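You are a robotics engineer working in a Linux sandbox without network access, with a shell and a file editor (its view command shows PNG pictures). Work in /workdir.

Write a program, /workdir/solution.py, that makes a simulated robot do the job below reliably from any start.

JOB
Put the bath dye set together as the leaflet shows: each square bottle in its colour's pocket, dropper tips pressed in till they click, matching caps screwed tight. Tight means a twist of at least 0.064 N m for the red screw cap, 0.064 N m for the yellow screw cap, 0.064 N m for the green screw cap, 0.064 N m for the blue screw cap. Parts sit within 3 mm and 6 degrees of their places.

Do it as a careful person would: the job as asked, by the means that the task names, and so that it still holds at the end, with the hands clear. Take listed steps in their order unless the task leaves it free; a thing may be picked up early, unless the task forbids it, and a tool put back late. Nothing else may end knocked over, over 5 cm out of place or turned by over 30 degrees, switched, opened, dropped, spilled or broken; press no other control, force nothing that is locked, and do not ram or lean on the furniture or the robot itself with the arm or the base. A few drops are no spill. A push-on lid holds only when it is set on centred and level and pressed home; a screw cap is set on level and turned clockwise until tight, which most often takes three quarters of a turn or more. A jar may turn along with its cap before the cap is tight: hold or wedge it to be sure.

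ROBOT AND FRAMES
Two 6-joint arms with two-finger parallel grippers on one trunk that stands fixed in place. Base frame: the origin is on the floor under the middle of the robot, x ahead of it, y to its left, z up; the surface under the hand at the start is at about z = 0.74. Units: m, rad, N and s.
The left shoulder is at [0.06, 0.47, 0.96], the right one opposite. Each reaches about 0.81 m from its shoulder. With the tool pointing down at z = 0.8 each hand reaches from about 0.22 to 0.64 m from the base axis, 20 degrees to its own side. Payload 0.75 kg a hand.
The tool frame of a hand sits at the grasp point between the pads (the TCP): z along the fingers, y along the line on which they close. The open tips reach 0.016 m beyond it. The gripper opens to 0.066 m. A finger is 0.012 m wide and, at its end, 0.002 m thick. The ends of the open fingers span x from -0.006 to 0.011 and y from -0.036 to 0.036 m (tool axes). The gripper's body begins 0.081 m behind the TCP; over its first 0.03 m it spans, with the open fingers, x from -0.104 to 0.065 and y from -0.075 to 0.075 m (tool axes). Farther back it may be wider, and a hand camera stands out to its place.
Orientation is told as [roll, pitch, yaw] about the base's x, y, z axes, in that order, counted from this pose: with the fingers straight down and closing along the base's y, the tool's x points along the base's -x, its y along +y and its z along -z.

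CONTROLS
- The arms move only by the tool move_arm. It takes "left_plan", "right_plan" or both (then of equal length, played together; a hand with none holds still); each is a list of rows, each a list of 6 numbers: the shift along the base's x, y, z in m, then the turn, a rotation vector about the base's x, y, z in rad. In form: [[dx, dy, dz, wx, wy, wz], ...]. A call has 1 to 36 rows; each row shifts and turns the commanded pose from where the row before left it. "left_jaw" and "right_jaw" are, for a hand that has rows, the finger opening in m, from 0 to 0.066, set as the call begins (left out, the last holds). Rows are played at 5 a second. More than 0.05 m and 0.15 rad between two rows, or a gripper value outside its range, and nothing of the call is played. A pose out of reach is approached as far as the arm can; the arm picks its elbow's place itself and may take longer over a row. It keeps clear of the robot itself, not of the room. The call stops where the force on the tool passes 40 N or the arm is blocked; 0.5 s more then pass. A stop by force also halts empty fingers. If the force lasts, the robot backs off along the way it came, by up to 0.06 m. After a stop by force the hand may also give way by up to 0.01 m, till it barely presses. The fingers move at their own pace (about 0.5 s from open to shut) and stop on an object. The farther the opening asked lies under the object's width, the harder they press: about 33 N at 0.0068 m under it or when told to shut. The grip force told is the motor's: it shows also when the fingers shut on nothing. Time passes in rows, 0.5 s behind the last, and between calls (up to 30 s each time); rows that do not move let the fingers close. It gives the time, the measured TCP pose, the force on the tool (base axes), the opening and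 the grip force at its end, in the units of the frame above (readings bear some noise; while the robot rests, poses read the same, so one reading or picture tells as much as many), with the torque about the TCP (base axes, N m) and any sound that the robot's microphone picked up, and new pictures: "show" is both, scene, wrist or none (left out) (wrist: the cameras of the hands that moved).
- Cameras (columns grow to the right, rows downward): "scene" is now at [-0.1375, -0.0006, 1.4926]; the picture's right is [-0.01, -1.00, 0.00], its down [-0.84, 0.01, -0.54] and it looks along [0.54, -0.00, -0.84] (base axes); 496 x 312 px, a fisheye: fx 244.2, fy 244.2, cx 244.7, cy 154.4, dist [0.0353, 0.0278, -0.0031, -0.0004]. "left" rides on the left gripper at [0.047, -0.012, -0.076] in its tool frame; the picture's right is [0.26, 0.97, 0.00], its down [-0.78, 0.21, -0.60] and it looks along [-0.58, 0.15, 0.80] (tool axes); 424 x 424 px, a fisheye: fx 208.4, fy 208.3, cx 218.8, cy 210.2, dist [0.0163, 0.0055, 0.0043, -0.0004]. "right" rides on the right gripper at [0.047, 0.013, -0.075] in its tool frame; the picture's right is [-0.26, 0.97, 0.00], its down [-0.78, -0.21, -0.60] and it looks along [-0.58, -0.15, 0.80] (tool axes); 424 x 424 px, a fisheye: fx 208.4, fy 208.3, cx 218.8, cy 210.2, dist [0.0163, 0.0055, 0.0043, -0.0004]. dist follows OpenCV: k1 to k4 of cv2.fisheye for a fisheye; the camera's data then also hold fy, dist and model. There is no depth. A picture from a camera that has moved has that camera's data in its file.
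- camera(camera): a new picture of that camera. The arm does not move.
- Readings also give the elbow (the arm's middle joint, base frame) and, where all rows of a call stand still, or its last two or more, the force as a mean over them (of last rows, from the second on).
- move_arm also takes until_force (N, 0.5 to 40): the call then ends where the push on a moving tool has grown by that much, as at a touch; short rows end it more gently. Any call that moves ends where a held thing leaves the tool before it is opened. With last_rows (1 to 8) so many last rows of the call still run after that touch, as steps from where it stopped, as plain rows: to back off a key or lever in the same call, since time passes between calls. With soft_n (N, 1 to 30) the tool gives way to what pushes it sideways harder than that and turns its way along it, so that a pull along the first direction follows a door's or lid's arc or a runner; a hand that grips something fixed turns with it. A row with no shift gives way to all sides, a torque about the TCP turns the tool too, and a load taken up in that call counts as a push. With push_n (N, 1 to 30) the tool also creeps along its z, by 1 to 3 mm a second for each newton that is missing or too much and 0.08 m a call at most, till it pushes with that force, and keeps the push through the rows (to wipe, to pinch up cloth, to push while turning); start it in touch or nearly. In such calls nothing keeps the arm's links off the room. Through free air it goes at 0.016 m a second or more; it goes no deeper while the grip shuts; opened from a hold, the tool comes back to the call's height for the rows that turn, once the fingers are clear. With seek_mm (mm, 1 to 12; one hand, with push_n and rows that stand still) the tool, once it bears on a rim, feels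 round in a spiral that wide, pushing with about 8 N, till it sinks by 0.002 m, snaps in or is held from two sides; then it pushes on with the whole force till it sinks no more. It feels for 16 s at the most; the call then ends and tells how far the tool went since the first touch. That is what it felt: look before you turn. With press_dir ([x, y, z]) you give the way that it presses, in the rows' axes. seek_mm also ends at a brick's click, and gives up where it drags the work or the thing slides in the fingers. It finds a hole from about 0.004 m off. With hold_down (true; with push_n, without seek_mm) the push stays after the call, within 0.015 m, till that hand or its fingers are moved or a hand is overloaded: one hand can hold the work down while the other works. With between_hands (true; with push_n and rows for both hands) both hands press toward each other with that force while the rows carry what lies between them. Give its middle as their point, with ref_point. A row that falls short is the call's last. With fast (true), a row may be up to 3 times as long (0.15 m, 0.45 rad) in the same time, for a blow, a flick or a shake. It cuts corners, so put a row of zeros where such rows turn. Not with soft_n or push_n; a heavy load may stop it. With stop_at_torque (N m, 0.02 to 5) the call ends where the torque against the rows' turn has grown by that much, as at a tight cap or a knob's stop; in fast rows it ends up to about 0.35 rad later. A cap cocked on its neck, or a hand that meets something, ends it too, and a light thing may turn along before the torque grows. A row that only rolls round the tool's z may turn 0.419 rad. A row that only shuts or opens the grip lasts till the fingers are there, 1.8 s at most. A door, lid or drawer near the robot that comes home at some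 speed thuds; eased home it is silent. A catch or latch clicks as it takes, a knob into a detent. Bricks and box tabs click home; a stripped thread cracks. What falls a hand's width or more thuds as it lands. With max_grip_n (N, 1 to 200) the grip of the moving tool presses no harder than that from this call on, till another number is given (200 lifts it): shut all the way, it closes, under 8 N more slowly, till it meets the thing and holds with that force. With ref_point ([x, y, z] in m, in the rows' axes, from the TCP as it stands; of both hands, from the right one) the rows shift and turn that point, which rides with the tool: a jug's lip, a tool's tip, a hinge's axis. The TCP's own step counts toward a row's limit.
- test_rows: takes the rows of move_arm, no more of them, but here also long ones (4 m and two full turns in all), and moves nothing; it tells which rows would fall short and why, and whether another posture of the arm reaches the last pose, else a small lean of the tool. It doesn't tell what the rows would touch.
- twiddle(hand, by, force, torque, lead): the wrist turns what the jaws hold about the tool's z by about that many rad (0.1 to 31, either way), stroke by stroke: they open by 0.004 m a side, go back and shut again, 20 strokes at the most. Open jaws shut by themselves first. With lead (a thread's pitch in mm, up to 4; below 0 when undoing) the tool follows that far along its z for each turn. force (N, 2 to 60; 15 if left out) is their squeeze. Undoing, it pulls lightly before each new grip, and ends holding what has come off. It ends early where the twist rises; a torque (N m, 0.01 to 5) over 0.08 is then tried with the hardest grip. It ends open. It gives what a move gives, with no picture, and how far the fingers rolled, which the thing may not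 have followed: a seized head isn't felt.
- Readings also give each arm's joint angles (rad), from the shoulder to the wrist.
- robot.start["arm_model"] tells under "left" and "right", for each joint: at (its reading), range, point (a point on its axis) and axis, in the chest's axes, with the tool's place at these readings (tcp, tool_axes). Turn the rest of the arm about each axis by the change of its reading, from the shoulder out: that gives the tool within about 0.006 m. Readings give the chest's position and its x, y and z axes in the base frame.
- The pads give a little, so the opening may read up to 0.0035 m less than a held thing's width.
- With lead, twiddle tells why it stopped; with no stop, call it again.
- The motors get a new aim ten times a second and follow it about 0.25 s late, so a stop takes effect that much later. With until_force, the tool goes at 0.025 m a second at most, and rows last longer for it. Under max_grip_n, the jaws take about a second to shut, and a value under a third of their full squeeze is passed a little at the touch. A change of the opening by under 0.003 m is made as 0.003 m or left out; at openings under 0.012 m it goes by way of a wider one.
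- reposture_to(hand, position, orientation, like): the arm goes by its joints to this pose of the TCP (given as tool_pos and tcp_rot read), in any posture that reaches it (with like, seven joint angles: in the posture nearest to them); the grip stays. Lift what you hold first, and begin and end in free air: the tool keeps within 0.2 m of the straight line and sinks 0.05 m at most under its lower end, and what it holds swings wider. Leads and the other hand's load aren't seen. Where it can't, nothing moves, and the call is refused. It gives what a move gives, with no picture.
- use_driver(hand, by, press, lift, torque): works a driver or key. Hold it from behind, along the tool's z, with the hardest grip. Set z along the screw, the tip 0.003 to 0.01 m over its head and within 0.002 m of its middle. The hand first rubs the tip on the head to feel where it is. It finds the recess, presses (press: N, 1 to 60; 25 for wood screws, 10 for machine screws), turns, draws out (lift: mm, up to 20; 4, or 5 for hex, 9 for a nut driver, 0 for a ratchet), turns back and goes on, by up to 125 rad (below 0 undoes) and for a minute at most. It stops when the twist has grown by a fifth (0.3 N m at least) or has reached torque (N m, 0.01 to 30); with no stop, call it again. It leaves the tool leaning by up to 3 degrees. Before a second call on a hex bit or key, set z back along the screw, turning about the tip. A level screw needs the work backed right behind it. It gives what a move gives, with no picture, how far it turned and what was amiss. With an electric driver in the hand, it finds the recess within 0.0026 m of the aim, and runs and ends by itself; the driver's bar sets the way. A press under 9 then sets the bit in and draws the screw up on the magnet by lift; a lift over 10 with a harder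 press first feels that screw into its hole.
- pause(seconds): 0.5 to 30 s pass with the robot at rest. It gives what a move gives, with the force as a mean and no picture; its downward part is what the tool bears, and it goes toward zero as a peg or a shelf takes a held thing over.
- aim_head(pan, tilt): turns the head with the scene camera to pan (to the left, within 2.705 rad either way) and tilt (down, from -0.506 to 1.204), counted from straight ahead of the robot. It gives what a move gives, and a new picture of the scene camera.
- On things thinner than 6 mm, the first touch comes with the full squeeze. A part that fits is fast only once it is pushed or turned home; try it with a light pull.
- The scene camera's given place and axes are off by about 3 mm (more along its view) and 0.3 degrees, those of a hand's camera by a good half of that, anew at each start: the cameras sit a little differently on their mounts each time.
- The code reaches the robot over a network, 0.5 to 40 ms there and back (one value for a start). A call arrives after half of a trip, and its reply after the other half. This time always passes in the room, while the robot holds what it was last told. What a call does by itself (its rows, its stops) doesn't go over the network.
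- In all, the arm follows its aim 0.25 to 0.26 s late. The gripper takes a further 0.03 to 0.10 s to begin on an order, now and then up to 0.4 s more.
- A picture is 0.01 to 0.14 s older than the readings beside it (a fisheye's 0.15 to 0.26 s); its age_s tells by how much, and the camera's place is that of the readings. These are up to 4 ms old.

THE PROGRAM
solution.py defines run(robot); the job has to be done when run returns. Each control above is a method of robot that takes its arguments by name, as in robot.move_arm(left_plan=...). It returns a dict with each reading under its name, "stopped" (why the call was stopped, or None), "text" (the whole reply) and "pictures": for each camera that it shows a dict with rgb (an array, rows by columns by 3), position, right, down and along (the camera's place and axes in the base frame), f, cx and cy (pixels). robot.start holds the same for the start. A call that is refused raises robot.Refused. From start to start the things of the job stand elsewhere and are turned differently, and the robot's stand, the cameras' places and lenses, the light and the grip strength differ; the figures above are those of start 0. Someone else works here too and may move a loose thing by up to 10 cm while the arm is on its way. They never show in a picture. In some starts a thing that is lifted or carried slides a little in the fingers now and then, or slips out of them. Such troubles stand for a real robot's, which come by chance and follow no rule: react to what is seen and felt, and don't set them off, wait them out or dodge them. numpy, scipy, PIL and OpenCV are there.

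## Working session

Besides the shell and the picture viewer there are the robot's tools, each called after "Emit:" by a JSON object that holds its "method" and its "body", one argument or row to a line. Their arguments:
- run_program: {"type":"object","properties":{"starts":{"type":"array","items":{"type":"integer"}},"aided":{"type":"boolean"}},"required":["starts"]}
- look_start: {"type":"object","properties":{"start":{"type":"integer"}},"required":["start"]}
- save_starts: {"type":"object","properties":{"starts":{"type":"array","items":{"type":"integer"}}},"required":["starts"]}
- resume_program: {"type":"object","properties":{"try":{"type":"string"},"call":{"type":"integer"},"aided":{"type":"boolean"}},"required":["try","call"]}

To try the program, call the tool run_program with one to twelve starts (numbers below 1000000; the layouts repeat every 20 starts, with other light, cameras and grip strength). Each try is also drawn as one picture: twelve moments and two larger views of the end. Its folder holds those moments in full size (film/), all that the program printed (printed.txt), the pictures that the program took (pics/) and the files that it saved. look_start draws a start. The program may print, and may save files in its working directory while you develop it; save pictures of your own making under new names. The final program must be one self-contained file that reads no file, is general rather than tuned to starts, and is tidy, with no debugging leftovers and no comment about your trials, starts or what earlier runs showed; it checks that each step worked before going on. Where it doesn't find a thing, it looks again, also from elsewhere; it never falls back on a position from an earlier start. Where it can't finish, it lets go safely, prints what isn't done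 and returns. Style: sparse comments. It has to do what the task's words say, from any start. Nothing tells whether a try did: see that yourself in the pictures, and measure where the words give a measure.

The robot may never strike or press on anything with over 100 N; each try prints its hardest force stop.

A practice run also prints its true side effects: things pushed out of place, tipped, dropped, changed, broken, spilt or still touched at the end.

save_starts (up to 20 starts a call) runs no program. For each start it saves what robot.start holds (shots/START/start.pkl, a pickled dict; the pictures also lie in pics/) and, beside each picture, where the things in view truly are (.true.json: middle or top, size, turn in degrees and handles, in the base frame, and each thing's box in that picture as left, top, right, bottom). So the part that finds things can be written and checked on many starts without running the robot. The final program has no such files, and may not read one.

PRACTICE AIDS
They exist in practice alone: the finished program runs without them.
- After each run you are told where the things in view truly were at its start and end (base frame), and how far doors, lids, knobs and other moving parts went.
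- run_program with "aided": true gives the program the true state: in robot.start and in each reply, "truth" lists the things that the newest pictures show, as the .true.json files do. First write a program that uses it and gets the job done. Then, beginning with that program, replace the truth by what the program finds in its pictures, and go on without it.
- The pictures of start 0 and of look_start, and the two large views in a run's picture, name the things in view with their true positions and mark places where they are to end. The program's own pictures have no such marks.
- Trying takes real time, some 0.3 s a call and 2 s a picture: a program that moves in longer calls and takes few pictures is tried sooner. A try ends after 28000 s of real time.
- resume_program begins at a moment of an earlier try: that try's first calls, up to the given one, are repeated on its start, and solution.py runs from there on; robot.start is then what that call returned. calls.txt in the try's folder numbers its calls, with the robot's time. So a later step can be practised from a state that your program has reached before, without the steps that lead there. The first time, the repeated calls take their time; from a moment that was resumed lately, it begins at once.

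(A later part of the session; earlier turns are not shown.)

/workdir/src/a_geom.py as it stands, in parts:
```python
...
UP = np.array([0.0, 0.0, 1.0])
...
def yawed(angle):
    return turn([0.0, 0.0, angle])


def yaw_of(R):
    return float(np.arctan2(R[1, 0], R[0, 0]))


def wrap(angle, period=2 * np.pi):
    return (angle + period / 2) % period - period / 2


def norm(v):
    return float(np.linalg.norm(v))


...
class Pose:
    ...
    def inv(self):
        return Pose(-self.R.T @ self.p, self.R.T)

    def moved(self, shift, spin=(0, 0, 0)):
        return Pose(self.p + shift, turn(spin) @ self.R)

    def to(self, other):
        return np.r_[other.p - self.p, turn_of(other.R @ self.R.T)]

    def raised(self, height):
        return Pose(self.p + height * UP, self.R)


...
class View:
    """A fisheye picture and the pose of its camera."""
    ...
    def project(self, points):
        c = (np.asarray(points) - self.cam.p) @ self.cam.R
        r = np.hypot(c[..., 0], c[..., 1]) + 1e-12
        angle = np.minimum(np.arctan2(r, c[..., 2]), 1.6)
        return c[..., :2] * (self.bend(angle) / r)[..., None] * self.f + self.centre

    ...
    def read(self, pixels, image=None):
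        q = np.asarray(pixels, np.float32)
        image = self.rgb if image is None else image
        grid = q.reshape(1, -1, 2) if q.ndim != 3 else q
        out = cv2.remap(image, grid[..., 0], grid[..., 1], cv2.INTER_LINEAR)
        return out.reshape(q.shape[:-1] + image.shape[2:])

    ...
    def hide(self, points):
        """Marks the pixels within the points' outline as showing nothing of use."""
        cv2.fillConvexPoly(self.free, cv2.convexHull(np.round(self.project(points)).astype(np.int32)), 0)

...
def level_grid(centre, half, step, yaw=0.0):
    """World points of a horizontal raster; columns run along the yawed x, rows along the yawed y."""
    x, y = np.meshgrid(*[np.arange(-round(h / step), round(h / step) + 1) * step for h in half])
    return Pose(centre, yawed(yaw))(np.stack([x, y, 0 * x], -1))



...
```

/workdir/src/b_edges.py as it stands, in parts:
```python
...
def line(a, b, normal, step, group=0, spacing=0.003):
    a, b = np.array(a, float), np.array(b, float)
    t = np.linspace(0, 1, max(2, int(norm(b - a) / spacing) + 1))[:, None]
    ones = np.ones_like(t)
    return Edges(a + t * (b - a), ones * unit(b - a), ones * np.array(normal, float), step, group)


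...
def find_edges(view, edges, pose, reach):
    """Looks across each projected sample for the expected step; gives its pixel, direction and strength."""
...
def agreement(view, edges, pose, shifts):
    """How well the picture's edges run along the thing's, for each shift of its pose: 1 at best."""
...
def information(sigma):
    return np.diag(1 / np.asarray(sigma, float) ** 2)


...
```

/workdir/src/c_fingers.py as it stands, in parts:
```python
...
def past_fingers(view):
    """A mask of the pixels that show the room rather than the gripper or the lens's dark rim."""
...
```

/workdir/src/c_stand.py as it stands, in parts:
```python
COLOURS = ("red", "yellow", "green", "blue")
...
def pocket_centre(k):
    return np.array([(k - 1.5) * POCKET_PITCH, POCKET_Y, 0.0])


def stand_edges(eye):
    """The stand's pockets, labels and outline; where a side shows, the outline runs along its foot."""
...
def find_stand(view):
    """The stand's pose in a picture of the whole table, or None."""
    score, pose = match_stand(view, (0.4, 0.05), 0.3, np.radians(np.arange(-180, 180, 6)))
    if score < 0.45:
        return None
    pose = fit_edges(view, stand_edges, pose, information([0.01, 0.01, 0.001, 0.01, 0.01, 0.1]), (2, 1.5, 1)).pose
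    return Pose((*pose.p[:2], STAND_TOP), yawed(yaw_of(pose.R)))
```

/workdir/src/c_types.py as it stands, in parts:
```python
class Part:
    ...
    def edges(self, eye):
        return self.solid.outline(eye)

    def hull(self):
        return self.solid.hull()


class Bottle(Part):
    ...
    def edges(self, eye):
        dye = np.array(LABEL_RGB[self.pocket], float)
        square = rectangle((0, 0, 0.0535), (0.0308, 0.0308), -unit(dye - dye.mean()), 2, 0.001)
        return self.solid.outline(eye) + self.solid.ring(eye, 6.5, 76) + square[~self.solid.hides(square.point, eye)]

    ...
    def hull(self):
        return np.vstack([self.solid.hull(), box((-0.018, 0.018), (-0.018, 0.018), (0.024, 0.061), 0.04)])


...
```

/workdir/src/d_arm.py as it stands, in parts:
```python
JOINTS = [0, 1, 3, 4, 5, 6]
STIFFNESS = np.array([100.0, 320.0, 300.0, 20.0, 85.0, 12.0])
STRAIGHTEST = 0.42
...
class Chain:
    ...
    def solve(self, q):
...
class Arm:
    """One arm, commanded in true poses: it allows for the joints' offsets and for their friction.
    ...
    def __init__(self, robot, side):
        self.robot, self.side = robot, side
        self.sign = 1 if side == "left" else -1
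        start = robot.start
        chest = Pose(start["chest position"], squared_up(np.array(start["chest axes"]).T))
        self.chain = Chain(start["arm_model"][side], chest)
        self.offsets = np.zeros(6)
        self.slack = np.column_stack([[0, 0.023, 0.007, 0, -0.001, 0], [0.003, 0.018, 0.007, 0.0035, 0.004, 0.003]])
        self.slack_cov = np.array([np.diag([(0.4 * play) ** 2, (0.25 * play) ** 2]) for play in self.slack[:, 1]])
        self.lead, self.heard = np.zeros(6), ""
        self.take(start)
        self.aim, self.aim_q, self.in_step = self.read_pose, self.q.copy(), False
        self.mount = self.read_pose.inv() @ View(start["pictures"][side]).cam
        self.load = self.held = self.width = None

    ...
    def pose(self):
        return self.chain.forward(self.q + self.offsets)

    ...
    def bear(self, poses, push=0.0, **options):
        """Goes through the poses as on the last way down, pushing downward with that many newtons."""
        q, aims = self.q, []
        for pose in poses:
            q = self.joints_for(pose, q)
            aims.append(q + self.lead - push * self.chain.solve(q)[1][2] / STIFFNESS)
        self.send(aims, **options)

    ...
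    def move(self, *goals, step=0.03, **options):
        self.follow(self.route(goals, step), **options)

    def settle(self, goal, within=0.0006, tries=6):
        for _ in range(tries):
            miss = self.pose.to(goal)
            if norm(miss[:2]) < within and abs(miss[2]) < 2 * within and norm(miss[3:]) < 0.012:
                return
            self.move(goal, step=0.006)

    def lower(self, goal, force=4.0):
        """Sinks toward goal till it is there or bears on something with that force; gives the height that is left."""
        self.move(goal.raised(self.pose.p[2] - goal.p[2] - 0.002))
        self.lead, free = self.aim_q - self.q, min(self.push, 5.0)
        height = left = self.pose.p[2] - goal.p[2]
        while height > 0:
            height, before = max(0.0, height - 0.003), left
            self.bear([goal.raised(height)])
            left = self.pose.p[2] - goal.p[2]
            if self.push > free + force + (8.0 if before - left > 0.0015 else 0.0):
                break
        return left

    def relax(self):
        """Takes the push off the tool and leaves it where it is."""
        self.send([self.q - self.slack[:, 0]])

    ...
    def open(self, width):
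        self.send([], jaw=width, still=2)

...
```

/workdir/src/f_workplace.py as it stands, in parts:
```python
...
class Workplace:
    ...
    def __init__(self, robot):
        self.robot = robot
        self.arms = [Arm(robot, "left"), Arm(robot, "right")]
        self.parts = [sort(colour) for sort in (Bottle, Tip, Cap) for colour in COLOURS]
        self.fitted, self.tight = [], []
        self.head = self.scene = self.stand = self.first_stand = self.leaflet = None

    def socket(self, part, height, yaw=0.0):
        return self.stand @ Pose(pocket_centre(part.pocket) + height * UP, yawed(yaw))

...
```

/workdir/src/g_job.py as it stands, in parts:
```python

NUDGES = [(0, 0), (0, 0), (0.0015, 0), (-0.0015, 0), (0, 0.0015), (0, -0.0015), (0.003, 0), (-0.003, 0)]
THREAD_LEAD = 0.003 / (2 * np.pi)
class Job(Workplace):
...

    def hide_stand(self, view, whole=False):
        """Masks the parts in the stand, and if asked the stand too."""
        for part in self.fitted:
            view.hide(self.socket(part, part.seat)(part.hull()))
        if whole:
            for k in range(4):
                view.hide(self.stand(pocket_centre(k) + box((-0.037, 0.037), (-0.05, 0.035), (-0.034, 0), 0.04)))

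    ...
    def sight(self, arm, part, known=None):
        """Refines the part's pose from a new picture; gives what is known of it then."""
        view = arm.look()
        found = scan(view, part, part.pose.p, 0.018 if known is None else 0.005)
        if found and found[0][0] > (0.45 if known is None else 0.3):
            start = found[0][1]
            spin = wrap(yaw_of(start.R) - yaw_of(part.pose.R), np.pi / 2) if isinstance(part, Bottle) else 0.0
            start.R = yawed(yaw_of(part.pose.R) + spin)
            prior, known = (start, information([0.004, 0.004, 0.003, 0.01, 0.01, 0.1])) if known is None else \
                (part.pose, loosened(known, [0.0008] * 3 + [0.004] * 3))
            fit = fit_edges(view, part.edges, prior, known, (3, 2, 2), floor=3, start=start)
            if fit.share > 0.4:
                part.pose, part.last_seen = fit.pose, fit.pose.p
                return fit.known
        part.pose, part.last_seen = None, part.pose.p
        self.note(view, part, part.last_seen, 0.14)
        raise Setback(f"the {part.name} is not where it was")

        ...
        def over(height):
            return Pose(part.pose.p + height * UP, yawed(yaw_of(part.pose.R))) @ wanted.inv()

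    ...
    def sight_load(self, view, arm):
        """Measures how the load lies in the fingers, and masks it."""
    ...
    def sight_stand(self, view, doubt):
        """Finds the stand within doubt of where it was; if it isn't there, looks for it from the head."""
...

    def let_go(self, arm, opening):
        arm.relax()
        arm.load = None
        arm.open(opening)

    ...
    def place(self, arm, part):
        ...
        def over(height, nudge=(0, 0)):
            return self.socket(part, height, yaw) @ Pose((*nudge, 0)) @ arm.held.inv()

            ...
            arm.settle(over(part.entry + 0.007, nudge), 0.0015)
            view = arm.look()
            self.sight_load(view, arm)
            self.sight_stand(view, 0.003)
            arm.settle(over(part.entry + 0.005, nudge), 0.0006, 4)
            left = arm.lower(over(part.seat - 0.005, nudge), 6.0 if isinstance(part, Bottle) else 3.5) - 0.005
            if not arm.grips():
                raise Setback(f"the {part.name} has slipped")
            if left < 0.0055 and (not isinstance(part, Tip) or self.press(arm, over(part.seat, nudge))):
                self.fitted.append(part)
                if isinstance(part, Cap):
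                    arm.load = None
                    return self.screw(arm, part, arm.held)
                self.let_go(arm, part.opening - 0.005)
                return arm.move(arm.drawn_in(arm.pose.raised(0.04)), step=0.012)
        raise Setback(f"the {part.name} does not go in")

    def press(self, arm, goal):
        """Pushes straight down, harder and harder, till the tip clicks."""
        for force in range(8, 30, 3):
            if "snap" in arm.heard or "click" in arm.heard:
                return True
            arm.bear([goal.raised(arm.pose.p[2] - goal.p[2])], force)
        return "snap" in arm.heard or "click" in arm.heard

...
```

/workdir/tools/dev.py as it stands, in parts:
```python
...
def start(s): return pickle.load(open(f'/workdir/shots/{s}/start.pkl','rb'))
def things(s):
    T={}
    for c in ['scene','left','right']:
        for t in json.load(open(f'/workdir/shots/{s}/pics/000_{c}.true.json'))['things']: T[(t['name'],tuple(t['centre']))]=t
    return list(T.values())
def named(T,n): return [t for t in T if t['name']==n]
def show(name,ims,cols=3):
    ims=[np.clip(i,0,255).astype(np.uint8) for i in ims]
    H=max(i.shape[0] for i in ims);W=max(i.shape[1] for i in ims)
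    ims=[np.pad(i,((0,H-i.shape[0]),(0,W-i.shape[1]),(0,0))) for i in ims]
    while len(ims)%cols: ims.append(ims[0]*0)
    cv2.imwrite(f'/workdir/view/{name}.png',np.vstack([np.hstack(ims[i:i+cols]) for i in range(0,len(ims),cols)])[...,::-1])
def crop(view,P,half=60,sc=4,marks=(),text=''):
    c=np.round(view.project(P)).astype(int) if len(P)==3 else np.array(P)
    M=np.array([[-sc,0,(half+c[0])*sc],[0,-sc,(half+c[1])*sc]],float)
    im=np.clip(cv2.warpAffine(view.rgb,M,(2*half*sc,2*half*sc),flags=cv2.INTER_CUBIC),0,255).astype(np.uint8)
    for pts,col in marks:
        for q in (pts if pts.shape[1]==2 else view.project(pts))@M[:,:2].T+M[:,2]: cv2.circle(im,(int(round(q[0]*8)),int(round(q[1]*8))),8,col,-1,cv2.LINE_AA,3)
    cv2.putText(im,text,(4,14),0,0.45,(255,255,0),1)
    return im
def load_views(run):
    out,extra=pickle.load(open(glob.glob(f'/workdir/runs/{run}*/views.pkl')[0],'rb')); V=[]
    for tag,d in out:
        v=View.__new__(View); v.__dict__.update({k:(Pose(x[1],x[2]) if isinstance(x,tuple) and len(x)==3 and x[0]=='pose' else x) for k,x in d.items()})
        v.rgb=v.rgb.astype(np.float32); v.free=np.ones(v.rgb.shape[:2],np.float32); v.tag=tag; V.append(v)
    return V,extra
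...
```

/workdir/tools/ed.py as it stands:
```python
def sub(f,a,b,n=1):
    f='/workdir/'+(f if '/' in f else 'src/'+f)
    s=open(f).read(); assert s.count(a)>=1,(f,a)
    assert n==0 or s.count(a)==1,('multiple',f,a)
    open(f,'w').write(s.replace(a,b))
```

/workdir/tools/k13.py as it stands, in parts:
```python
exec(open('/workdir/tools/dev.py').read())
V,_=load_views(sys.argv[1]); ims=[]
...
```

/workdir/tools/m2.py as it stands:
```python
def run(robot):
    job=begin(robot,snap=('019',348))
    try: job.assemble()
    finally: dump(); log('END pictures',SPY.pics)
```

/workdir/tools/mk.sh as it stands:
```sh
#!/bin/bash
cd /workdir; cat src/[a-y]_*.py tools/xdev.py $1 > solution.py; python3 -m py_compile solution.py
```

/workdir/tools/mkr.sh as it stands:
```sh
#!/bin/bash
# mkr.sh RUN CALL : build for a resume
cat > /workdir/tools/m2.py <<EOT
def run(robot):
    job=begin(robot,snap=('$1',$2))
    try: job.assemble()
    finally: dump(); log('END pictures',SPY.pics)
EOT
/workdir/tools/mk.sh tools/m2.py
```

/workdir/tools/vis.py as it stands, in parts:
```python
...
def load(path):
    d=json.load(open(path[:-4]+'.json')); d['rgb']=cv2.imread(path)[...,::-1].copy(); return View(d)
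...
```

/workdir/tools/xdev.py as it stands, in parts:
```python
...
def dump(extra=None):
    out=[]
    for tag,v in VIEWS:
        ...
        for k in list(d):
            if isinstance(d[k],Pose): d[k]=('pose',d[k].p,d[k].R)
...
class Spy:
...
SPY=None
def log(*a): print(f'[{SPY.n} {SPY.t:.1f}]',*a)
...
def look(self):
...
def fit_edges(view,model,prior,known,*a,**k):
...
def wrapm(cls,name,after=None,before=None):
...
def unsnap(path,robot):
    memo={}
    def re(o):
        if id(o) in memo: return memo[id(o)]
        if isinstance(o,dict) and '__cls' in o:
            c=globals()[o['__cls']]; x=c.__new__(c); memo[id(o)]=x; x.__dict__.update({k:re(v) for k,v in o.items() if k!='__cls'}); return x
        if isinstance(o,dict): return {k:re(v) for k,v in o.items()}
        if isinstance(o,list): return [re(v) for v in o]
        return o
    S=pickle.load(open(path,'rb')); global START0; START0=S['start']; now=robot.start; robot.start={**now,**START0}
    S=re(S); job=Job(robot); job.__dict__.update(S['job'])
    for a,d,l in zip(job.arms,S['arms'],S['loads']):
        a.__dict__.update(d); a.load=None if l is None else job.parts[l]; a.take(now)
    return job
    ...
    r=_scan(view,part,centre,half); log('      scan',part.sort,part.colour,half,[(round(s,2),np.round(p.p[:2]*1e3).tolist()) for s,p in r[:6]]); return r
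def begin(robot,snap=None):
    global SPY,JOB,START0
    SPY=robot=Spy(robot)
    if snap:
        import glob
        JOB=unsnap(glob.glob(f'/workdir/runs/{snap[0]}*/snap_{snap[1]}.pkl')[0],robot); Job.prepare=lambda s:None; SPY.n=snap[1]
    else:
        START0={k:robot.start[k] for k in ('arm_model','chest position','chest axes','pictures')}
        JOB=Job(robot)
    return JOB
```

```bash
cd /workdir && cat > tools/k14.py <<'EOF'
exec(open('/workdir/tools/dev.py').read())
V,_=load_views(sys.argv[1]); ims=[]
sel=[int(a) for a in sys.argv[2:]]
for i,v in enumerate(V):
    fs=[f for f in getattr(v,'fits',[]) if f[0]=='stand']
    if not fs or v.tag!='place' or (sel and i not in sel) or i>70: continue
    f=fs[-1]; old=Pose(f[1],f[2]); prior=Pose((*old.p[:2],0.774),yawed(yaw_of(old.R)))
    v.free=past_fingers(v)
    part=[p for p in [s(c) for s in (Bottle,Tip,Cap) for c in COLOURS] if p.name==v.load][0]
    lf=[f for f in v.fits if f[0]==part.name][-1]
    v.hide(Pose(lf[1],lf[2])(part.hull()))
    free=v.free.copy()
    for k,c in enumerate(COLOURS):
        b=Bottle(c); s=prior@Pose(pocket_centre(k)+b.seat*UP); v.hide(s(b.hull()))
    doubt=0.012
    shifts=level_grid((0,0,0),(doubt,doubt),0.001).reshape(-1,3)
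    e=stand_edges(prior.inv()(v.cam.p))
    st=prior.moved(shifts[np.argmax(agreement(v,e[::2],prior,shifts))])
    P=fit_edges(v,stand_edges,prior,information([doubt,doubt,0.003,0.012,0.012,0.03]),(5,4,3,2,2),start=st).pose
    v.free=free
    T={t['name']:t for t in v.truth}
    out=[];marks=[]
    for k,c in enumerate(COLOURS):
        b=Bottle(c); s=P@Pose(pocket_centre(k)+b.seat*UP)
        fit=fit_edges(v,b.edges,s,information([0.0008,0.0008,0.0003,0.003,0.003,0.02]),(2,2,1.5),floor=3)
        out.append(f"{'*' if k==part.pocket else ' '}{fit.hits:3d}/{fit.seen:3d} {P.inv()(fit.pose.p)[:2]*1e3-pocket_centre(k)[:2]*1e3}".ljust(26))
        e=b.edges(fit.pose.inv()(v.cam.p)); at=v.project(fit.pose(e.point)); found,across,strength,seen=find_edges(v,e,fit.pose,1.5)
        good=seen&(strength>3)&(np.linalg.norm(found-at,axis=1)<0.8)
        marks+=[(at[good],(0,255,0)),(at[seen&~good],(255,0,255))]
    print(i,*out)
    if i in (6,10,20,60):
        S=[t for t in v.truth if 'stand' in t['name']]; print('   ',[(t['name'],t['centre'],t['yaw']) for t in v.truth if 'stock' in t['name'] or 'stand' in t['name']])
    if sel: ims.append(crop(v,(P@Pose(pocket_centre(part.pocket)+0.045*UP)).p,50,7,marks,str(i)))
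if ims: show('f',ims,2)
EOF
python3 tools/k14.py 023 | head -70; python3 tools/k14.py 023 6 7 10 20 >/dev/null
```

```text
6 * 98/164 [0.42 0.3 ]        145/223 [-0.32  0.35]      167/223 [-0.25  0.71]       49/103 [-0.22  0.5 ]    
    [('dye stand', [0.331, -0.03, 0.757], -94.0), ('red stock bottle', [0.345, 0.062, 0.788], -4.0), ('yellow stock bottle', [0.341, 0.001, 0.788], -3.0), ('green stock bottle', [0.338, -0.061, 0.788], -4.0), ('blue stock bottle', [0.334, -0.123, 0.788], -3.0)]
7 *102/151 [0.4  0.27]        124/223 [-0.25  0.33]      151/223 [-0.26  0.61]       27/ 63 [-0.25  0.36]    
10   83/222 [-0.05  0.26]     *130/189 [-0.09 -0.25]      160/225 [-0.37  0.15]      123/222 [-0.04  0.18]    
    [('dye stand', [0.331, -0.03, 0.757], -94.0), ('red stock bottle', [0.345, 0.062, 0.788], -4.0), ('yellow stock bottle', [0.341, 0.001, 0.788], -3.0), ('green stock bottle', [0.338, -0.061, 0.788], -4.0), ('blue stock bottle', [0.334, -0.123, 0.788], -3.0)]
11   77/222 [0.05 0.09]       * 97/139 [ 0.05 -0.23]      149/225 [-0.22  0.06]      115/224 [-0.09  0.05]    
12   86/223 [-0.06  0.17]     *102/151 [-0.09 -0.02]      150/222 [-0.39  0.14]      117/222 [-0.08  0.09]    
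13   75/223 [0.03 0.17]       * 96/143 [-0.07  0.01]      158/222 [-0.43  0.19]      106/223 [-0.13  0.12]    
14   80/209 [-0.5  0.3]       * 81/124 [-0.94  0.37]      134/222 [-0.81  0.45]      110/222 [-0.11  0.43]    
15   69/221 [-0.03  0.18]     *111/153 [ 0.11 -0.09]      153/222 [-0.36  0.13]      116/223 [0.03 0.1 ]      
16   84/219 [0.11 0.3 ]       * 97/131 [0.12 0.12]        143/222 [-0.47  0.38]      110/222 [-0.    0.33]    
17   80/223 [0.09 0.26]       *117/169 [0.12 0.16]        157/225 [-0.44  0.19]      115/224 [-0.05  0.2 ]    
20   97/224 [0.32 0.48]         69/223 [0.33 0.15]       *129/194 [-0.53  0.31]      138/224 [-0.43  0.19]    
    [('dye stand', [0.331, -0.03, 0.757], -94.0), ('red stock bottle', [0.345, 0.062, 0.788], -4.0), ('yellow stock bottle', [0.341, 0.0, 0.788], -3.0), ('green stock bottle', [0.338, -0.061, 0.788], -4.0), ('blue stock bottle', [0.334, -0.123, 0.788], -3.0)]
21   89/222 [0.24 0.48]         73/223 [0.17 0.29]       * 87/133 [-0.59  0.43]      138/224 [-0.66  0.27]    
22   81/222 [0.27 0.29]         67/221 [0.26 0.17]       * 99/134 [0.15 0.14]        136/222 [-0.79  0.29]    
23   71/222 [0.28 0.38]         68/223 [0.16 0.28]       *113/162 [-0.37  0.44]      149/225 [-0.75  0.29]    
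24   73/224 [0.41 0.34]         68/218 [0.32 0.24]       * 82/116 [-0.52  0.52]      133/223 [-0.81  0.27]    
25   85/222 [0.3  0.43]         63/222 [0.26 0.31]       * 85/129 [-0.47  0.5 ]      141/222 [-0.78  0.27]    
26   73/224 [0.34 0.45]         78/218 [0.21 0.27]       *100/143 [-0.4   0.46]      149/223 [-0.71  0.32]    
27   93/222 [0.25 0.49]         69/223 [0.2  0.28]       * 95/139 [-0.34  0.41]      136/224 [-0.75  0.28]    
28   74/224 [0.28 0.48]         60/203 [0.06 0.4 ]       * 77/103 [0.12 0.51]        141/223 [-0.82  0.34]    
29   76/224 [0.03 0.43]         70/223 [0.34 0.2 ]       * 99/134 [0.19 0.36]        144/224 [-0.65  0.27]    
30   78/223 [0.35 0.47]         65/221 [0.21 0.31]       * 99/146 [-0.02  0.49]      136/223 [-0.82  0.33]    
31   88/224 [0.34 0.46]         65/221 [0.11 0.27]       * 73/109 [-0.14  0.46]      146/223 [-0.87  0.32]    
32   85/223 [0.27 0.44]         65/221 [0.23 0.2 ]       * 89/126 [-0.12  0.42]      141/223 [-0.76  0.34]    
33   77/223 [0.27 0.37]         60/221 [0.24 0.28]       * 89/130 [-0.15  0.46]      138/223 [-0.75  0.3 ]    
34   83/224 [0.22 0.51]         62/222 [0.17 0.23]       * 87/124 [0.18 0.41]        139/224 [-0.62  0.22]    
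35   76/223 [0.22 0.37]         68/222 [0.07 0.27]       * 85/117 [0.09 0.36]        127/224 [-0.72  0.22]    
36   88/223 [0.21 0.39]         64/222 [0.28 0.2 ]       * 94/138 [0.14 0.44]        139/225 [-0.71  0.25]    
37   77/224 [0.31 0.47]         65/214 [0.27 0.29]       * 77/104 [0.32 0.5 ]        135/223 [-0.74  0.25]    
38   86/224 [0.19 0.3 ]         79/224 [0.23 0.08]       *125/171 [0.28 0.33]        148/224 [-0.78  0.2 ]    
39   74/224 [0.2  0.37]         67/221 [0.11 0.39]       * 77/111 [0.06 0.53]        142/223 [-0.87  0.35]    
40   78/225 [0.26 0.44]         69/222 [0.13 0.3 ]       * 89/122 [-0.04  0.57]      134/223 [-0.86  0.25]    
41   90/222 [0.27 0.55]         69/221 [0.2  0.22]       * 94/140 [-0.11  0.49]      136/224 [-0.97  0.18]    
42   87/224 [0.12 0.47]         62/208 [0.   0.37]       * 73/106 [-0.22  0.5 ]      144/223 [-0.92  0.26]    
43   83/224 [0.09 0.37]         54/220 [0.16 0.29]       * 85/116 [-0.34  0.45]      134/223 [-0.9   0.18]    
44   67/223 [0.28 0.46]         69/211 [0.2  0.43]       * 78/111 [0.23 0.32]        137/222 [-0.76  0.3 ]    
45   78/222 [0.28 0.54]         66/223 [0.16 0.22]       *101/148 [0.14 0.31]        140/223 [-0.74  0.32]    
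46   76/224 [0.2  0.31]         59/213 [0.07 0.36]       * 73/ 97 [0.07 0.4 ]        141/223 [-1.   0.2]      
47   88/224 [0.09 0.42]         71/222 [0.11 0.17]       *110/160 [0.6  0.24]        157/225 [-0.92  0.24]    
48   80/223 [0.19 0.41]         60/221 [0.06 0.3 ]       * 84/123 [0.56 0.33]        137/223 [-0.83  0.24]    
49   82/223 [0.29 0.47]         62/221 [0.1  0.45]       * 73/111 [0.48 0.5 ]        150/222 [-0.95  0.32]    
50   94/222 [0.2  0.46]         61/222 [0.08 0.23]       * 84/128 [0.51 0.41]        143/223 [-0.91  0.2 ]    
51   84/224 [0.27 0.28]         62/206 [0.13 0.25]       * 70/100 [0.51 0.23]        136/222 [-0.91  0.16]    
52   78/223 [0.29 0.44]         56/222 [0.21 0.34]       * 83/118 [-0.13  0.54]      143/223 [-0.93  0.38]    
53   91/222 [0.31 0.47]         60/211 [0.31 0.22]       * 78/110 [0.07 0.39]        141/223 [-0.75  0.18]    
54   84/222 [0.28 0.3 ]         67/221 [0.08 0.2 ]       *103/138 [0.24 0.27]        138/223 [-0.87  0.18]    
55   81/224 [0.38 0.37]         64/211 [0.29 0.26]       * 70/103 [0.46 0.25]        140/223 [-0.81  0.22]    
56   73/224 [0.27 0.12]         69/222 [0.18 0.15]       *125/177 [0.56 0.32]        140/224 [-0.68  0.26]    
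57   84/222 [0.12 0.4 ]         55/222 [0.11 0.23]       * 91/133 [0.32 0.32]        134/223 [-0.83  0.22]    
58   77/223 [0.46 0.24]         63/213 [0.38 0.21]       * 87/120 [0.79 0.47]        130/223 [-0.6   0.25]    
59   88/224 [0.28 0.47]         69/217 [0.28 0.21]       * 76/106 [0.59 0.3 ]        140/224 [-0.8  0.3]      
60   84/224 [0.25 0.36]         64/204 [0.28 0.27]       * 83/112 [0.84 0.17]        128/224 [-0.55  0.19]    
    [('dye stand', [0.331, -0.03, 0.757], -94.0), ('red stock bottle', [0.345, 0.062, 0.788], -4.0), ('yellow stock bottle', [0.341, 0.0, 0.788], -3.0), ('green stock bottle', [0.337, -0.062, 0.788], -4.0), ('blue stock bottle', [0.334, -0.123, 0.788], -3.0)]
61   76/224 [0.28 0.33]         59/221 [0.1  0.28]       * 78/110 [0.56 0.12]        134/223 [-0.86  0.19]    
62   70/223 [0.35 0.28]         64/212 [0.19 0.35]       * 82/106 [0.71 0.22]        135/222 [-0.82  0.29]    
63   89/223 [0.19 0.37]         65/221 [0.23 0.23]       * 90/129 [0.43 0.31]        121/223 [-0.72  0.2 ]    
66   76/226 [0.25 0.31]         64/224 [0.14 0.29]        112/221 [0.43 0.32]       * 85/123 [-0.96  0.41]    
67   81/226 [0.31 0.16]         63/223 [0.05 0.17]        121/208 [0.24 0.34]       * 79/109 [-1.06  0.38]    
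68   76/225 [0.23 0.2 ]         66/223 [-0.01  0.33]      118/223 [0.42 0.4 ]       * 92/133 [-0.95  0.48]    
69   85/225 [0.31 0.32]         77/223 [-0.09  0.41]      127/212 [0.3  0.39]       * 89/122 [-0.79  0.45]    
70   87/226 [0.25 0.33]         62/222 [0.01 0.21]         99/180 [0.16 0.43]       * 63/ 89 [-0.53  0.38]    
```

View /workdir/view/f.png

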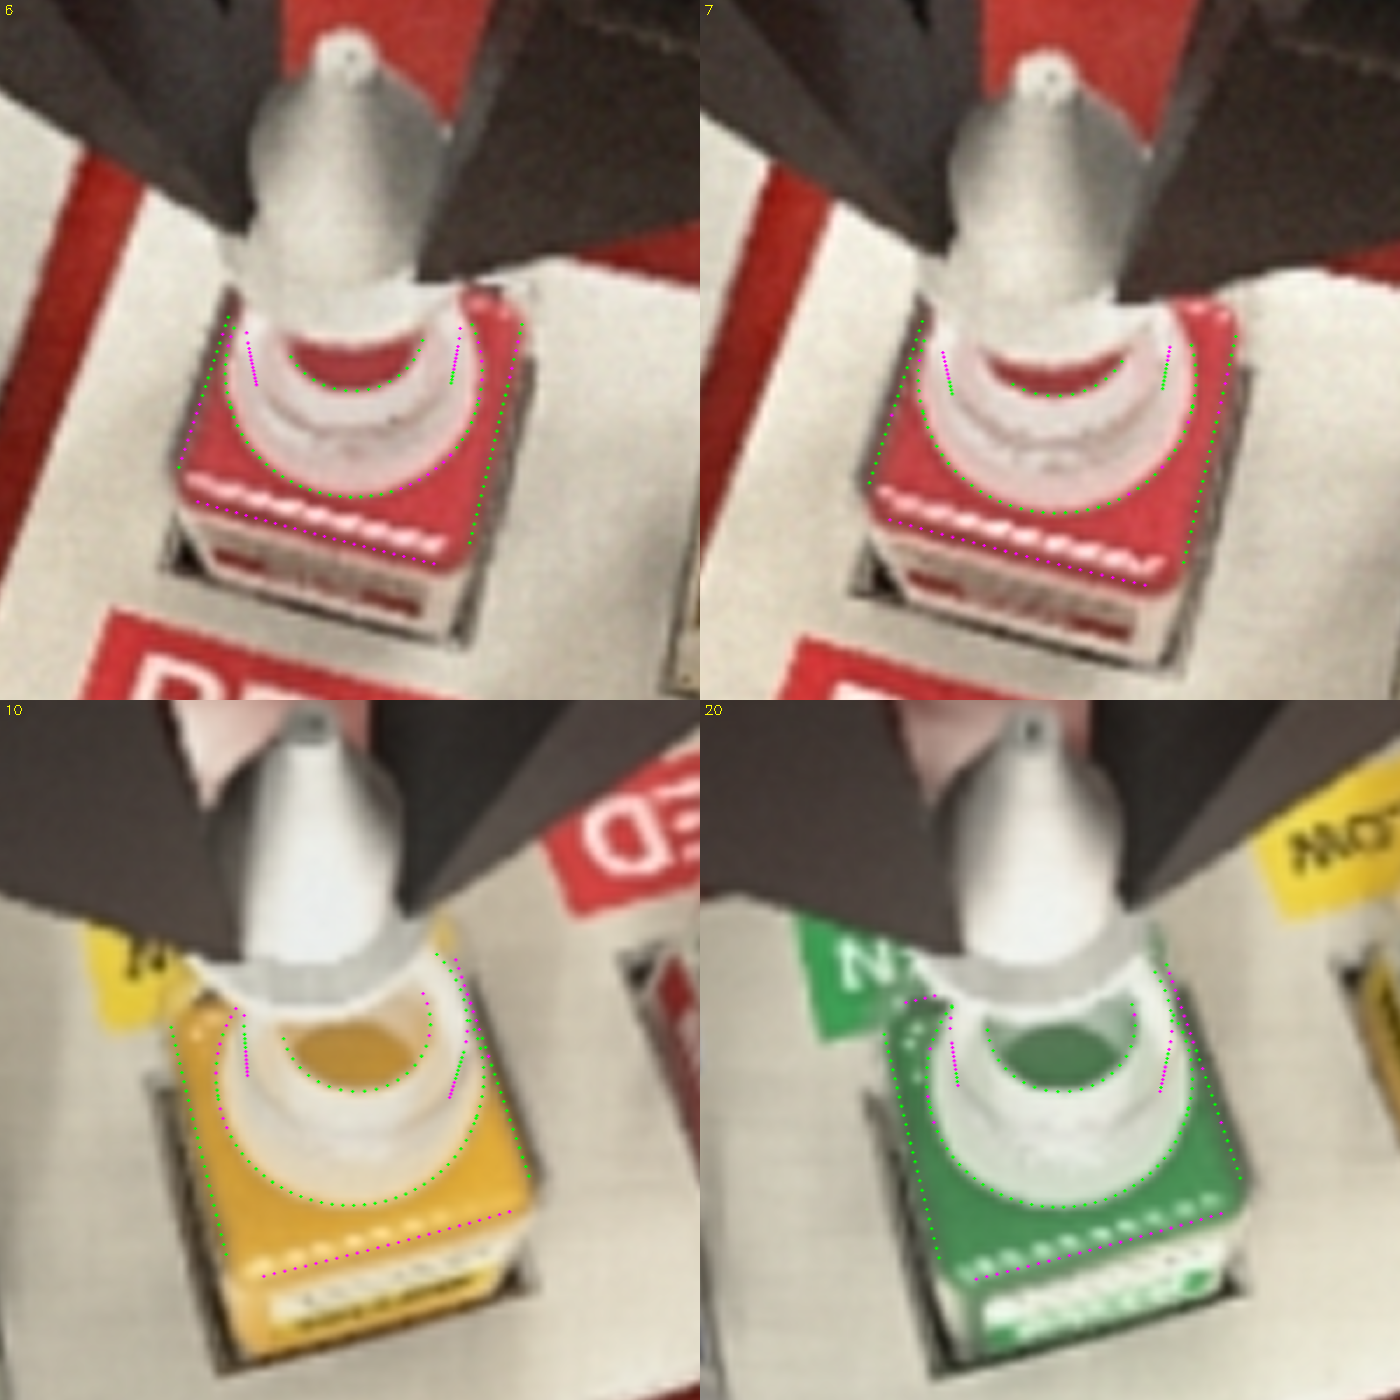

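```bash
cd /workdir && cat > /tmp/p2.py <<'EOF'
exec(open('tools/ed.py').read())
s=open('src/d_arm.py').read()
a=s.index('    def lower(self, goal'); b=s.index('    def relax(self)')
s=s[:a]+'''    def lower(self, goal, force):
        """Sinks toward goal till it is there or the load bears on something with that force; gives the height that is left.

        The shoulder does the sinking, while the wrist, which has little friction, keeps the load's foot on its line.
        """
        foot, (sag, play) = self.held(self.load.bottom * UP), self.slack.T
        shoulder, free, left = max(self.aim_q[1], self.q[1] - sag[1] + play[1]), 2.0, np.inf
        for step in [0.001] + [0.003] * 20:
            tool, J = self.chain.solve(self.q + self.offsets)
            miss = goal(foot) - tool(foot)
            sunk, left = left + miss[2], -miss[2]
            if left < 0.001 or (sunk < 1 and self.push > free + force + (8.0 if sunk > 0.0015 else 0.0)):
                break
            if 0.002 < sunk < 1:
                free = min(self.push, 5.0)
            rates = np.vstack([J[:3] + np.cross(J[3:].T, tool.R @ foot).T, J[5]])[:, FINE]
            change = np.zeros(6)
            change[FINE] = np.linalg.solve(rates, [*miss[:2], -min(left, step), tool.to(goal)[5]])
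            aim = self.q + change - sag + play * np.clip(change / 0.001, -1, 1)
            aim[1] = shoulder = shoulder + change[1]
            self.send([aim])
        return left

'''+s[b:]
open('src/d_arm.py','w').write(s)
sub('d_arm.py','STIFFNESS =','FINE = [1, 3, 4, 5]\nSTIFFNESS =')
sub('d_arm.py','''        self.lead, self.heard = np.zeros(6), ""
''','''        self.heard = ""
''')
sub('d_arm.py','''        """Goes through the poses as on the last way down, pushing downward with that many newtons."""
        q, aims = self.q, []
''','''        """Goes through the poses with the shoulder ready to sink, pushing downward with that many newtons."""
        q, aims, lead = self.q, [], self.slack[:, 1] * np.eye(6)[1] - self.slack[:, 0]
''')
sub('d_arm.py','q + self.lead - push','q + lead - push')
sub('f_workplace.py','''        self.fitted, self.tight = [], []
''','''        self.fitted, self.tight, self.off_centre = [], [], np.zeros((4, 3))
''')
sub('f_workplace.py','pocket_centre(part.pocket) + height * UP','pocket_centre(part.pocket) + self.off_centre[part.pocket] + height * UP')
sub('g_job.py','''    def let_go(self''','''    def sight_socket(self, arm, doubt):
        """Measures the load, the stand and, for a tip or cap, how its bottle sits in the pocket."""
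        view, bottle = arm.look(), self.parts[arm.load.pocket]
        self.sight_load(view, arm)
        past_load = view.free.copy()
        self.sight_stand(view, doubt)
        if bottle is not arm.load:
            view.free = past_load
            self.hide_stand(view, but=bottle)
            centred = self.stand @ Pose(pocket_centre(bottle.pocket) + bottle.seat * UP)
            fit = fit_edges(view, bottle.edges, centred, information([8e-4, 8e-4, 3e-4, 0.003, 0.003, 0.02]), (2, 2, 1.5), floor=3)
            if fit.share > 0.45 and fit.hits > 40:
                self.off_centre[bottle.pocket, :2] = np.clip(centred.inv()(fit.pose.p)[:2], -0.0012, 0.0012)

    def let_go(self''')
sub('g_job.py','''    def hide_stand(self, view, whole=False):''','''    def hide_stand(self, view, whole=False, but=None):''')
sub('g_job.py','''        for part in self.fitted:
            view.hide(self.socket(part, part.seat)(part.hull()))
''','''        for part in self.fitted:
            if part is not but:
                view.hide(self.socket(part, part.seat)(part.hull()))
''')
sub('g_job.py','''        view = arm.look()
        self.sight_load(view, arm)
        self.sight_stand(view, 0.012)
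        arm.move(over(part.clear + 0.008), step=0.008)
        for nudge in NUDGES:
            arm.settle(over(part.entry + 0.007, nudge), 0.0015)
            view = arm.look()
            self.sight_load(view, arm)
            self.sight_stand(view, 0.003)
            arm.settle(over(part.entry + 0.005, nudge), 0.0006, 4)
''','''        self.sight_socket(arm, 0.012)
        arm.move(over(part.clear + 0.008), step=0.008)
        for nudge in NUDGES:
            arm.settle(over(part.entry + 0.009, nudge), 0.0015)
            self.sight_socket(arm, 0.003)
            arm.settle(over(part.entry + 0.008, nudge), 0.002, 2)
''')
sub('g_job.py','if left < 0.0055 and (not isinstance(part, Tip) or self.press(arm, over(part.seat, nudge))):','if left < 0.0045 and (not isinstance(part, Tip) or self.press(arm)):')
sub('g_job.py','def press(self, arm, goal):','def press(self, arm):')
sub('g_job.py','arm.bear([goal.raised(arm.pose.p[2] - goal.p[2])], force)','arm.bear([arm.pose], force)')
sub('g_job.py','NUDGES = [(0, 0), (0, 0), (0.0015, 0), (-0.0015, 0), (0, 0.0015), (0, -0.0015), (0.003, 0), (-0.003, 0)]','NUDGES = [(0, 0), (0, 0), (0.0015, 0), (-0.0015, 0)]')
s=open('tools/xdev.py').read()
s=s.replace('''def begin(robot''','''class Abort(BaseException): pass
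GUARD={'setbacks':3,'time':1500,'n':0,'t0':None}
def guard(j):
    GUARD['n']+=1
    if GUARD['n']>GUARD['setbacks']: raise Abort('too many setbacks')
wrapm(Job,'recover',before=guard)
_send=Arm.send
GOAL=[None]
def send(self,*a,**k):
    GUARD['t0']=GUARD['t0'] or SPY.t
    if SPY.t-GUARD['t0']>GUARD['time']: raise Abort('too long')
    r=_send(self,*a,**k)
    if GOAL[0] is not None:
        foot=self.held(self.load.bottom*UP); log('      step foot err',(self.pose(foot)-GOAL[0](foot))*1e3,np.degrees(GOAL[0].to(self.pose)[3:]),'F',self.reply[self.side+'_force'],'q-aim',(self.q-self.aim_q)*1e3)
    return r
Arm.send=send
_lower=Arm.lower
def lower(self,goal,force):
    GOAL[0]=goal; foot=self.held(self.load.bottom*UP); log('      start foot err',(self.pose(foot)-goal(foot))*1e3,'sag',self.slack[:,0]*1e3,'play',self.slack[:,1]*1e3)
    try: return _lower(self,goal,force)
    finally: GOAL[0]=None
Arm.lower=lower
wrapm(Job,'sight_socket',after=lambda j,r,a,d:log('      off centre',j.off_centre[a.load.pocket,:2]*1e3))
def begin(robot''')
s=s.replace("S=re(S); job=Job(robot); job.__dict__.update(S['job'])","S=re(S); job=Job(robot); job.__dict__.update(S['job'])")
open('tools/xdev.py','w').write(s)
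for f in ('tools/m1.py','tools/mkr.sh'):
    s=open(f).read().replace("    finally: dump()","    except Abort as e: log('ABORT',e)\n    finally: dump()"); open(f,'w').write(s)
EOF
python3 /tmp/p2.py && tools/mkr.sh 019 348 && cat tools/m2.py && cat > /tmp/t.py <<'EOF'
exec(open('/workdir/tools/dev.py').read())
for s in range(20):
    S=start(s); v=View(S['pictures']['scene']); t=time.time(); P=find_stand(v); T=named(things(s),'dye stand')[0]
    print(s,P and ((P.p[:2]-T['centre'][:2])*1e3, round(np.degrees(wrap(yaw_of(P.R)-np.radians(T['yaw']))),1)), round(time.time()-t,1))
EOF
python3 /tmp/t.py
```

```text
def run(robot):
    job=begin(robot,snap=('019',348))
    try: job.assemble()
    except Abort as e: log('ABORT',e)
    finally: dump(); log('END pictures',SPY.pics)
0 (array([-1.1 ,  4.63]), np.float64(-0.5)) 5.0
1 (array([ 5.98, -5.08]), np.float64(-0.2)) 5.1
2 (array([-5.26, -1.98]), np.float64(-0.2)) 5.2
3 (array([-0.63,  6.54]), np.float64(-0.7)) 4.7
4 (array([1.25, 8.66]), np.float64(-0.5)) 5.2
5 (array([ 6.22, -3.65]), np.float64(-0.2)) 4.8
6 (array([8.75, 0.89]), np.float64(-0.6)) 4.6
7 (array([1.77, 1.59]), np.float64(0.4)) 4.7
8 (array([-3.53,  5.61]), np.float64(0.1)) 4.7
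9 (array([2.09, 2.22]), np.float64(0.5)) 5.1
10 (array([ 2.65, -3.3 ]), np.float64(0.1)) 4.8
11 (array([-0.08,  5.18]), np.float64(0.1)) 4.9
12 (array([2.74, 7.94]), np.float64(0.5)) 4.8
13 (array([5.75, 5.37]), np.float64(0.1)) 5.1
14 (array([1.67, 0.6 ]), np.float64(0.3)) 5.1
15 (array([1.64, 1.9 ]), np.float64(0.1)) 5.0
16 (array([1.19, 2.04]), np.float64(0.4)) 4.8
17 (array([6.85, 5.07]), np.float64(0.5)) 4.9
18 (array([4.79, 9.38]), np.float64(0.0)) 4.8
19 (array([-6.09, -0.58]), np.float64(0.7)) 5.0
```

Emit:
{"method": "resume_program", "body": {
  "try": "019_start7",
  "call": 348,
  "aided": true
}}

```text
start 7: the program ran to its end; ended at 1143 s after 517 calls; force stops 0; side effects: none; picture: runs/024_start7/film.png
truly, at the start (base frame, m): dye stand middle [0.331, -0.03, 0.757], turned -94.0 degrees; red stock bottle middle [0.222, 0.261, 0.782], turned -85.0 degrees; yellow stock bottle middle [0.217, 0.393, 0.782], turned -93.0 degrees; green stock bottle middle [0.225, 0.195, 0.782], turned -84.0 degrees; blue stock bottle middle [0.22, 0.327, 0.782], turned -90.0 degrees; dropper tip middle [0.334, -0.273, 0.764], turned -90.0 degrees; red screw cap middle [0.271, -0.327, 0.764], turned -90.0 degrees; dropper tip middle [0.334, -0.329, 0.764], turned -90.0 degrees; yellow screw cap middle [0.27, -0.447, 0.764], turned -90.0 degrees; dropper tip middle [0.334, -0.385, 0.764], turned -90.0 degrees; green screw cap middle [0.271, -0.267, 0.764], turned -90.0 degrees; dropper tip middle [0.333, -0.441, 0.764], turned -90.0 degrees; blue screw cap middle [0.271, -0.387, 0.764], turned -90.0 degrees; spare cup middle [0.465, -0.06, 0.763], turned -90.0 degrees; spare cup middle [0.48, 0.04, 0.763], turned -90.0 degrees;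 measuring jug middle [0.465, -0.225, 0.812], turned -90.0 degrees
truly, at the end (base frame, m): dye stand middle [0.331, -0.03, 0.757], turned -94.0 degrees; red stock bottle middle [0.345, 0.062, 0.788], turned -4.0 degrees; yellow stock bottle middle [0.341, 0.001, 0.788], turned -4.0 degrees; green stock bottle middle [0.338, -0.062, 0.788], turned -6.0 degrees; blue stock bottle middle [0.333, -0.123, 0.788], turned -4.0 degrees; red screw cap middle [0.345, 0.062, 0.833], turned 130.0 degrees; dropper tip middle [0.338, -0.062, 0.834], turned -97.0 degrees; yellow screw cap middle [0.341, 0.001, 0.833], turned -83.0 degrees; dropper tip middle [0.341, 0.001, 0.834], turned -94.0 degrees; green screw cap middle [0.338, -0.062, 0.833], turned -97.0 degrees; dropper tip middle [0.333, -0.123, 0.834], turned -84.0 degrees; blue screw cap middle [0.333, -0.123, 0.833], turned -94.0 degrees; dye set leaflet middle [0.398, 0.331, 0.873], turned -90.0 degrees; cap tray middle [0.301, -0.356, 0.748], turned -91.0 degrees; bottle tray middle [0.221, 0.294, 0.745], turned -88.0 degrees; measuring jug middle [0.465, -0.225, 0.812], turned -90.0 degrees
4.29] [0.01 0.26 0.35] F [0.6, 1.0, 4.3] Mz -0.01 gap 27.4 g 8.9 q5 -0.61
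[830 1086.8]       bear 2.5 right p [ 337.62 -122.15  838.65] err [ 0.54  0.87 -4.62] [0.08 0.11 0.4 ] F [0.3, 1.0, 4.0] Mz 0.01 gap 27.4 g 8.9 q5 0.13
[831 1088.6]       bear 2.5 right p [ 337.62 -122.55  838.05] err [ 0.54  0.48 -4.86] [-0.    0.08 -0.04] F [0.5, 2.0, 7.9] Mz 0.01 gap 27.4 g 9.0 q5 0.89
[832 1090.3]       bear 2.5 right p [ 337.62 -122.62  837.86] err [ 0.54  0.4  -4.69] [-0.12 -0.05  0.32] F [0.1, -1.7, 6.0] Mz 0.06 gap 27.4 g 9.2 q5 1.64
[833 1092.1]       bear 2.5 right p [ 337.52 -122.55  837.44] err [ 0.44  0.47 -4.75] [0.08 0.15 0.19] F [0.1, 0.8, 8.0] Mz 0.04 gap 27.4 g 9.0 q5 2.39
[834 1093.5]       bear 2.5 right p [ 337.41 -122.44  837.24] err [ 0.33  0.58 -4.71] [0.08 0.15 0.47] F [-2.0, -2.0, 5.0] Mz 0.06 gap 27.4 g 9.2 q5 2.88
[835 1095.4]    open right p [ 337.31 -122.45  837.24] F [0.8, 1.0, 0.8] Mz 0.02 gap 40.4 g 0.1
[837 1106.3]       bear 0 right p [ 336.72 -122.74  835.42] err [-0.36  0.28 -6.53] [-0.16  0.36 -0.45] F [-0.9, -1.6, 0.1] Mz 0.0 gap 40.4 g 0.0 q5 -2.86
[838 1109.0]    shut right p [ 337.03 -122.63  835.53] F [-0.6, -1.4, 2.0] Mz -0.01 gap 27.4 g 8.7
[839 1110.9]       bear 2.5 right p [ 337.13 -122.53  835.33] err [ 0.05  0.49 -6.27] [-0.2   0.32  0.42] F [1.4, 1.0, 0.7] Mz -0.01 gap 27.4 g 9.4 q5 -2.12
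[840 1112.6]       bear 2.5 right p [ 337.32 -122.45  835.02] err [ 0.24  0.57 -6.22] [0.01 0.41 1.  ] F [-0.8, -1.8, 2.8] Mz 0.1 gap 27.4 g 8.9 q5 -1.39
[844 1116.8]    tight? False
[845 1118.5]       bear 2.5 right p [ 337.35 -123.95  834.52] err [ 0.27 -0.92 -6.63] [-0.37  0.4   1.26] F [-1.0, -2.1, 4.2] Mz 0.17 gap 27.1 g 11.9 q5 -0.64
[849 1122.7]    tight? False
[850 1124.4]       bear 2.5 right p [ 333.54 -123.68  833.06] err [-3.54 -0.66 -8.09] [-0.41  0.86  0.84] F [-4.9, -4.9, 8.2] Mz 0.11 gap 23.5 g 10.6 q5 0.12
[854 1128.5]    tight? False
[855 1130.3]       bear 2.5 right p [ 326.86 -117.27  834.36] err [-10.22   5.75  -6.79] [0.18 0.95 1.32] F [-8.2, 0.6, 10.5] Mz 0.13 gap 11.7 g 10.5 q5 0.87
[859 1134.5]    tight? False
[860 1136.3] move_arm TEXT stopped in row 4 (right hand): the held thing left the tool; the commanded pose is now the measured one
Trying again: the right arm was stopped: stopped in row 4 (right hand): the held thing left the tool; the commanded pose is now the measured one.
[862 1138.2]    open right p [ 326.23 -113.29  838.15] F [-0.7, 2.0, -2.6] Mz -0.06 gap 12.1 g 0.1
[865 1142.9] END pictures 40
```

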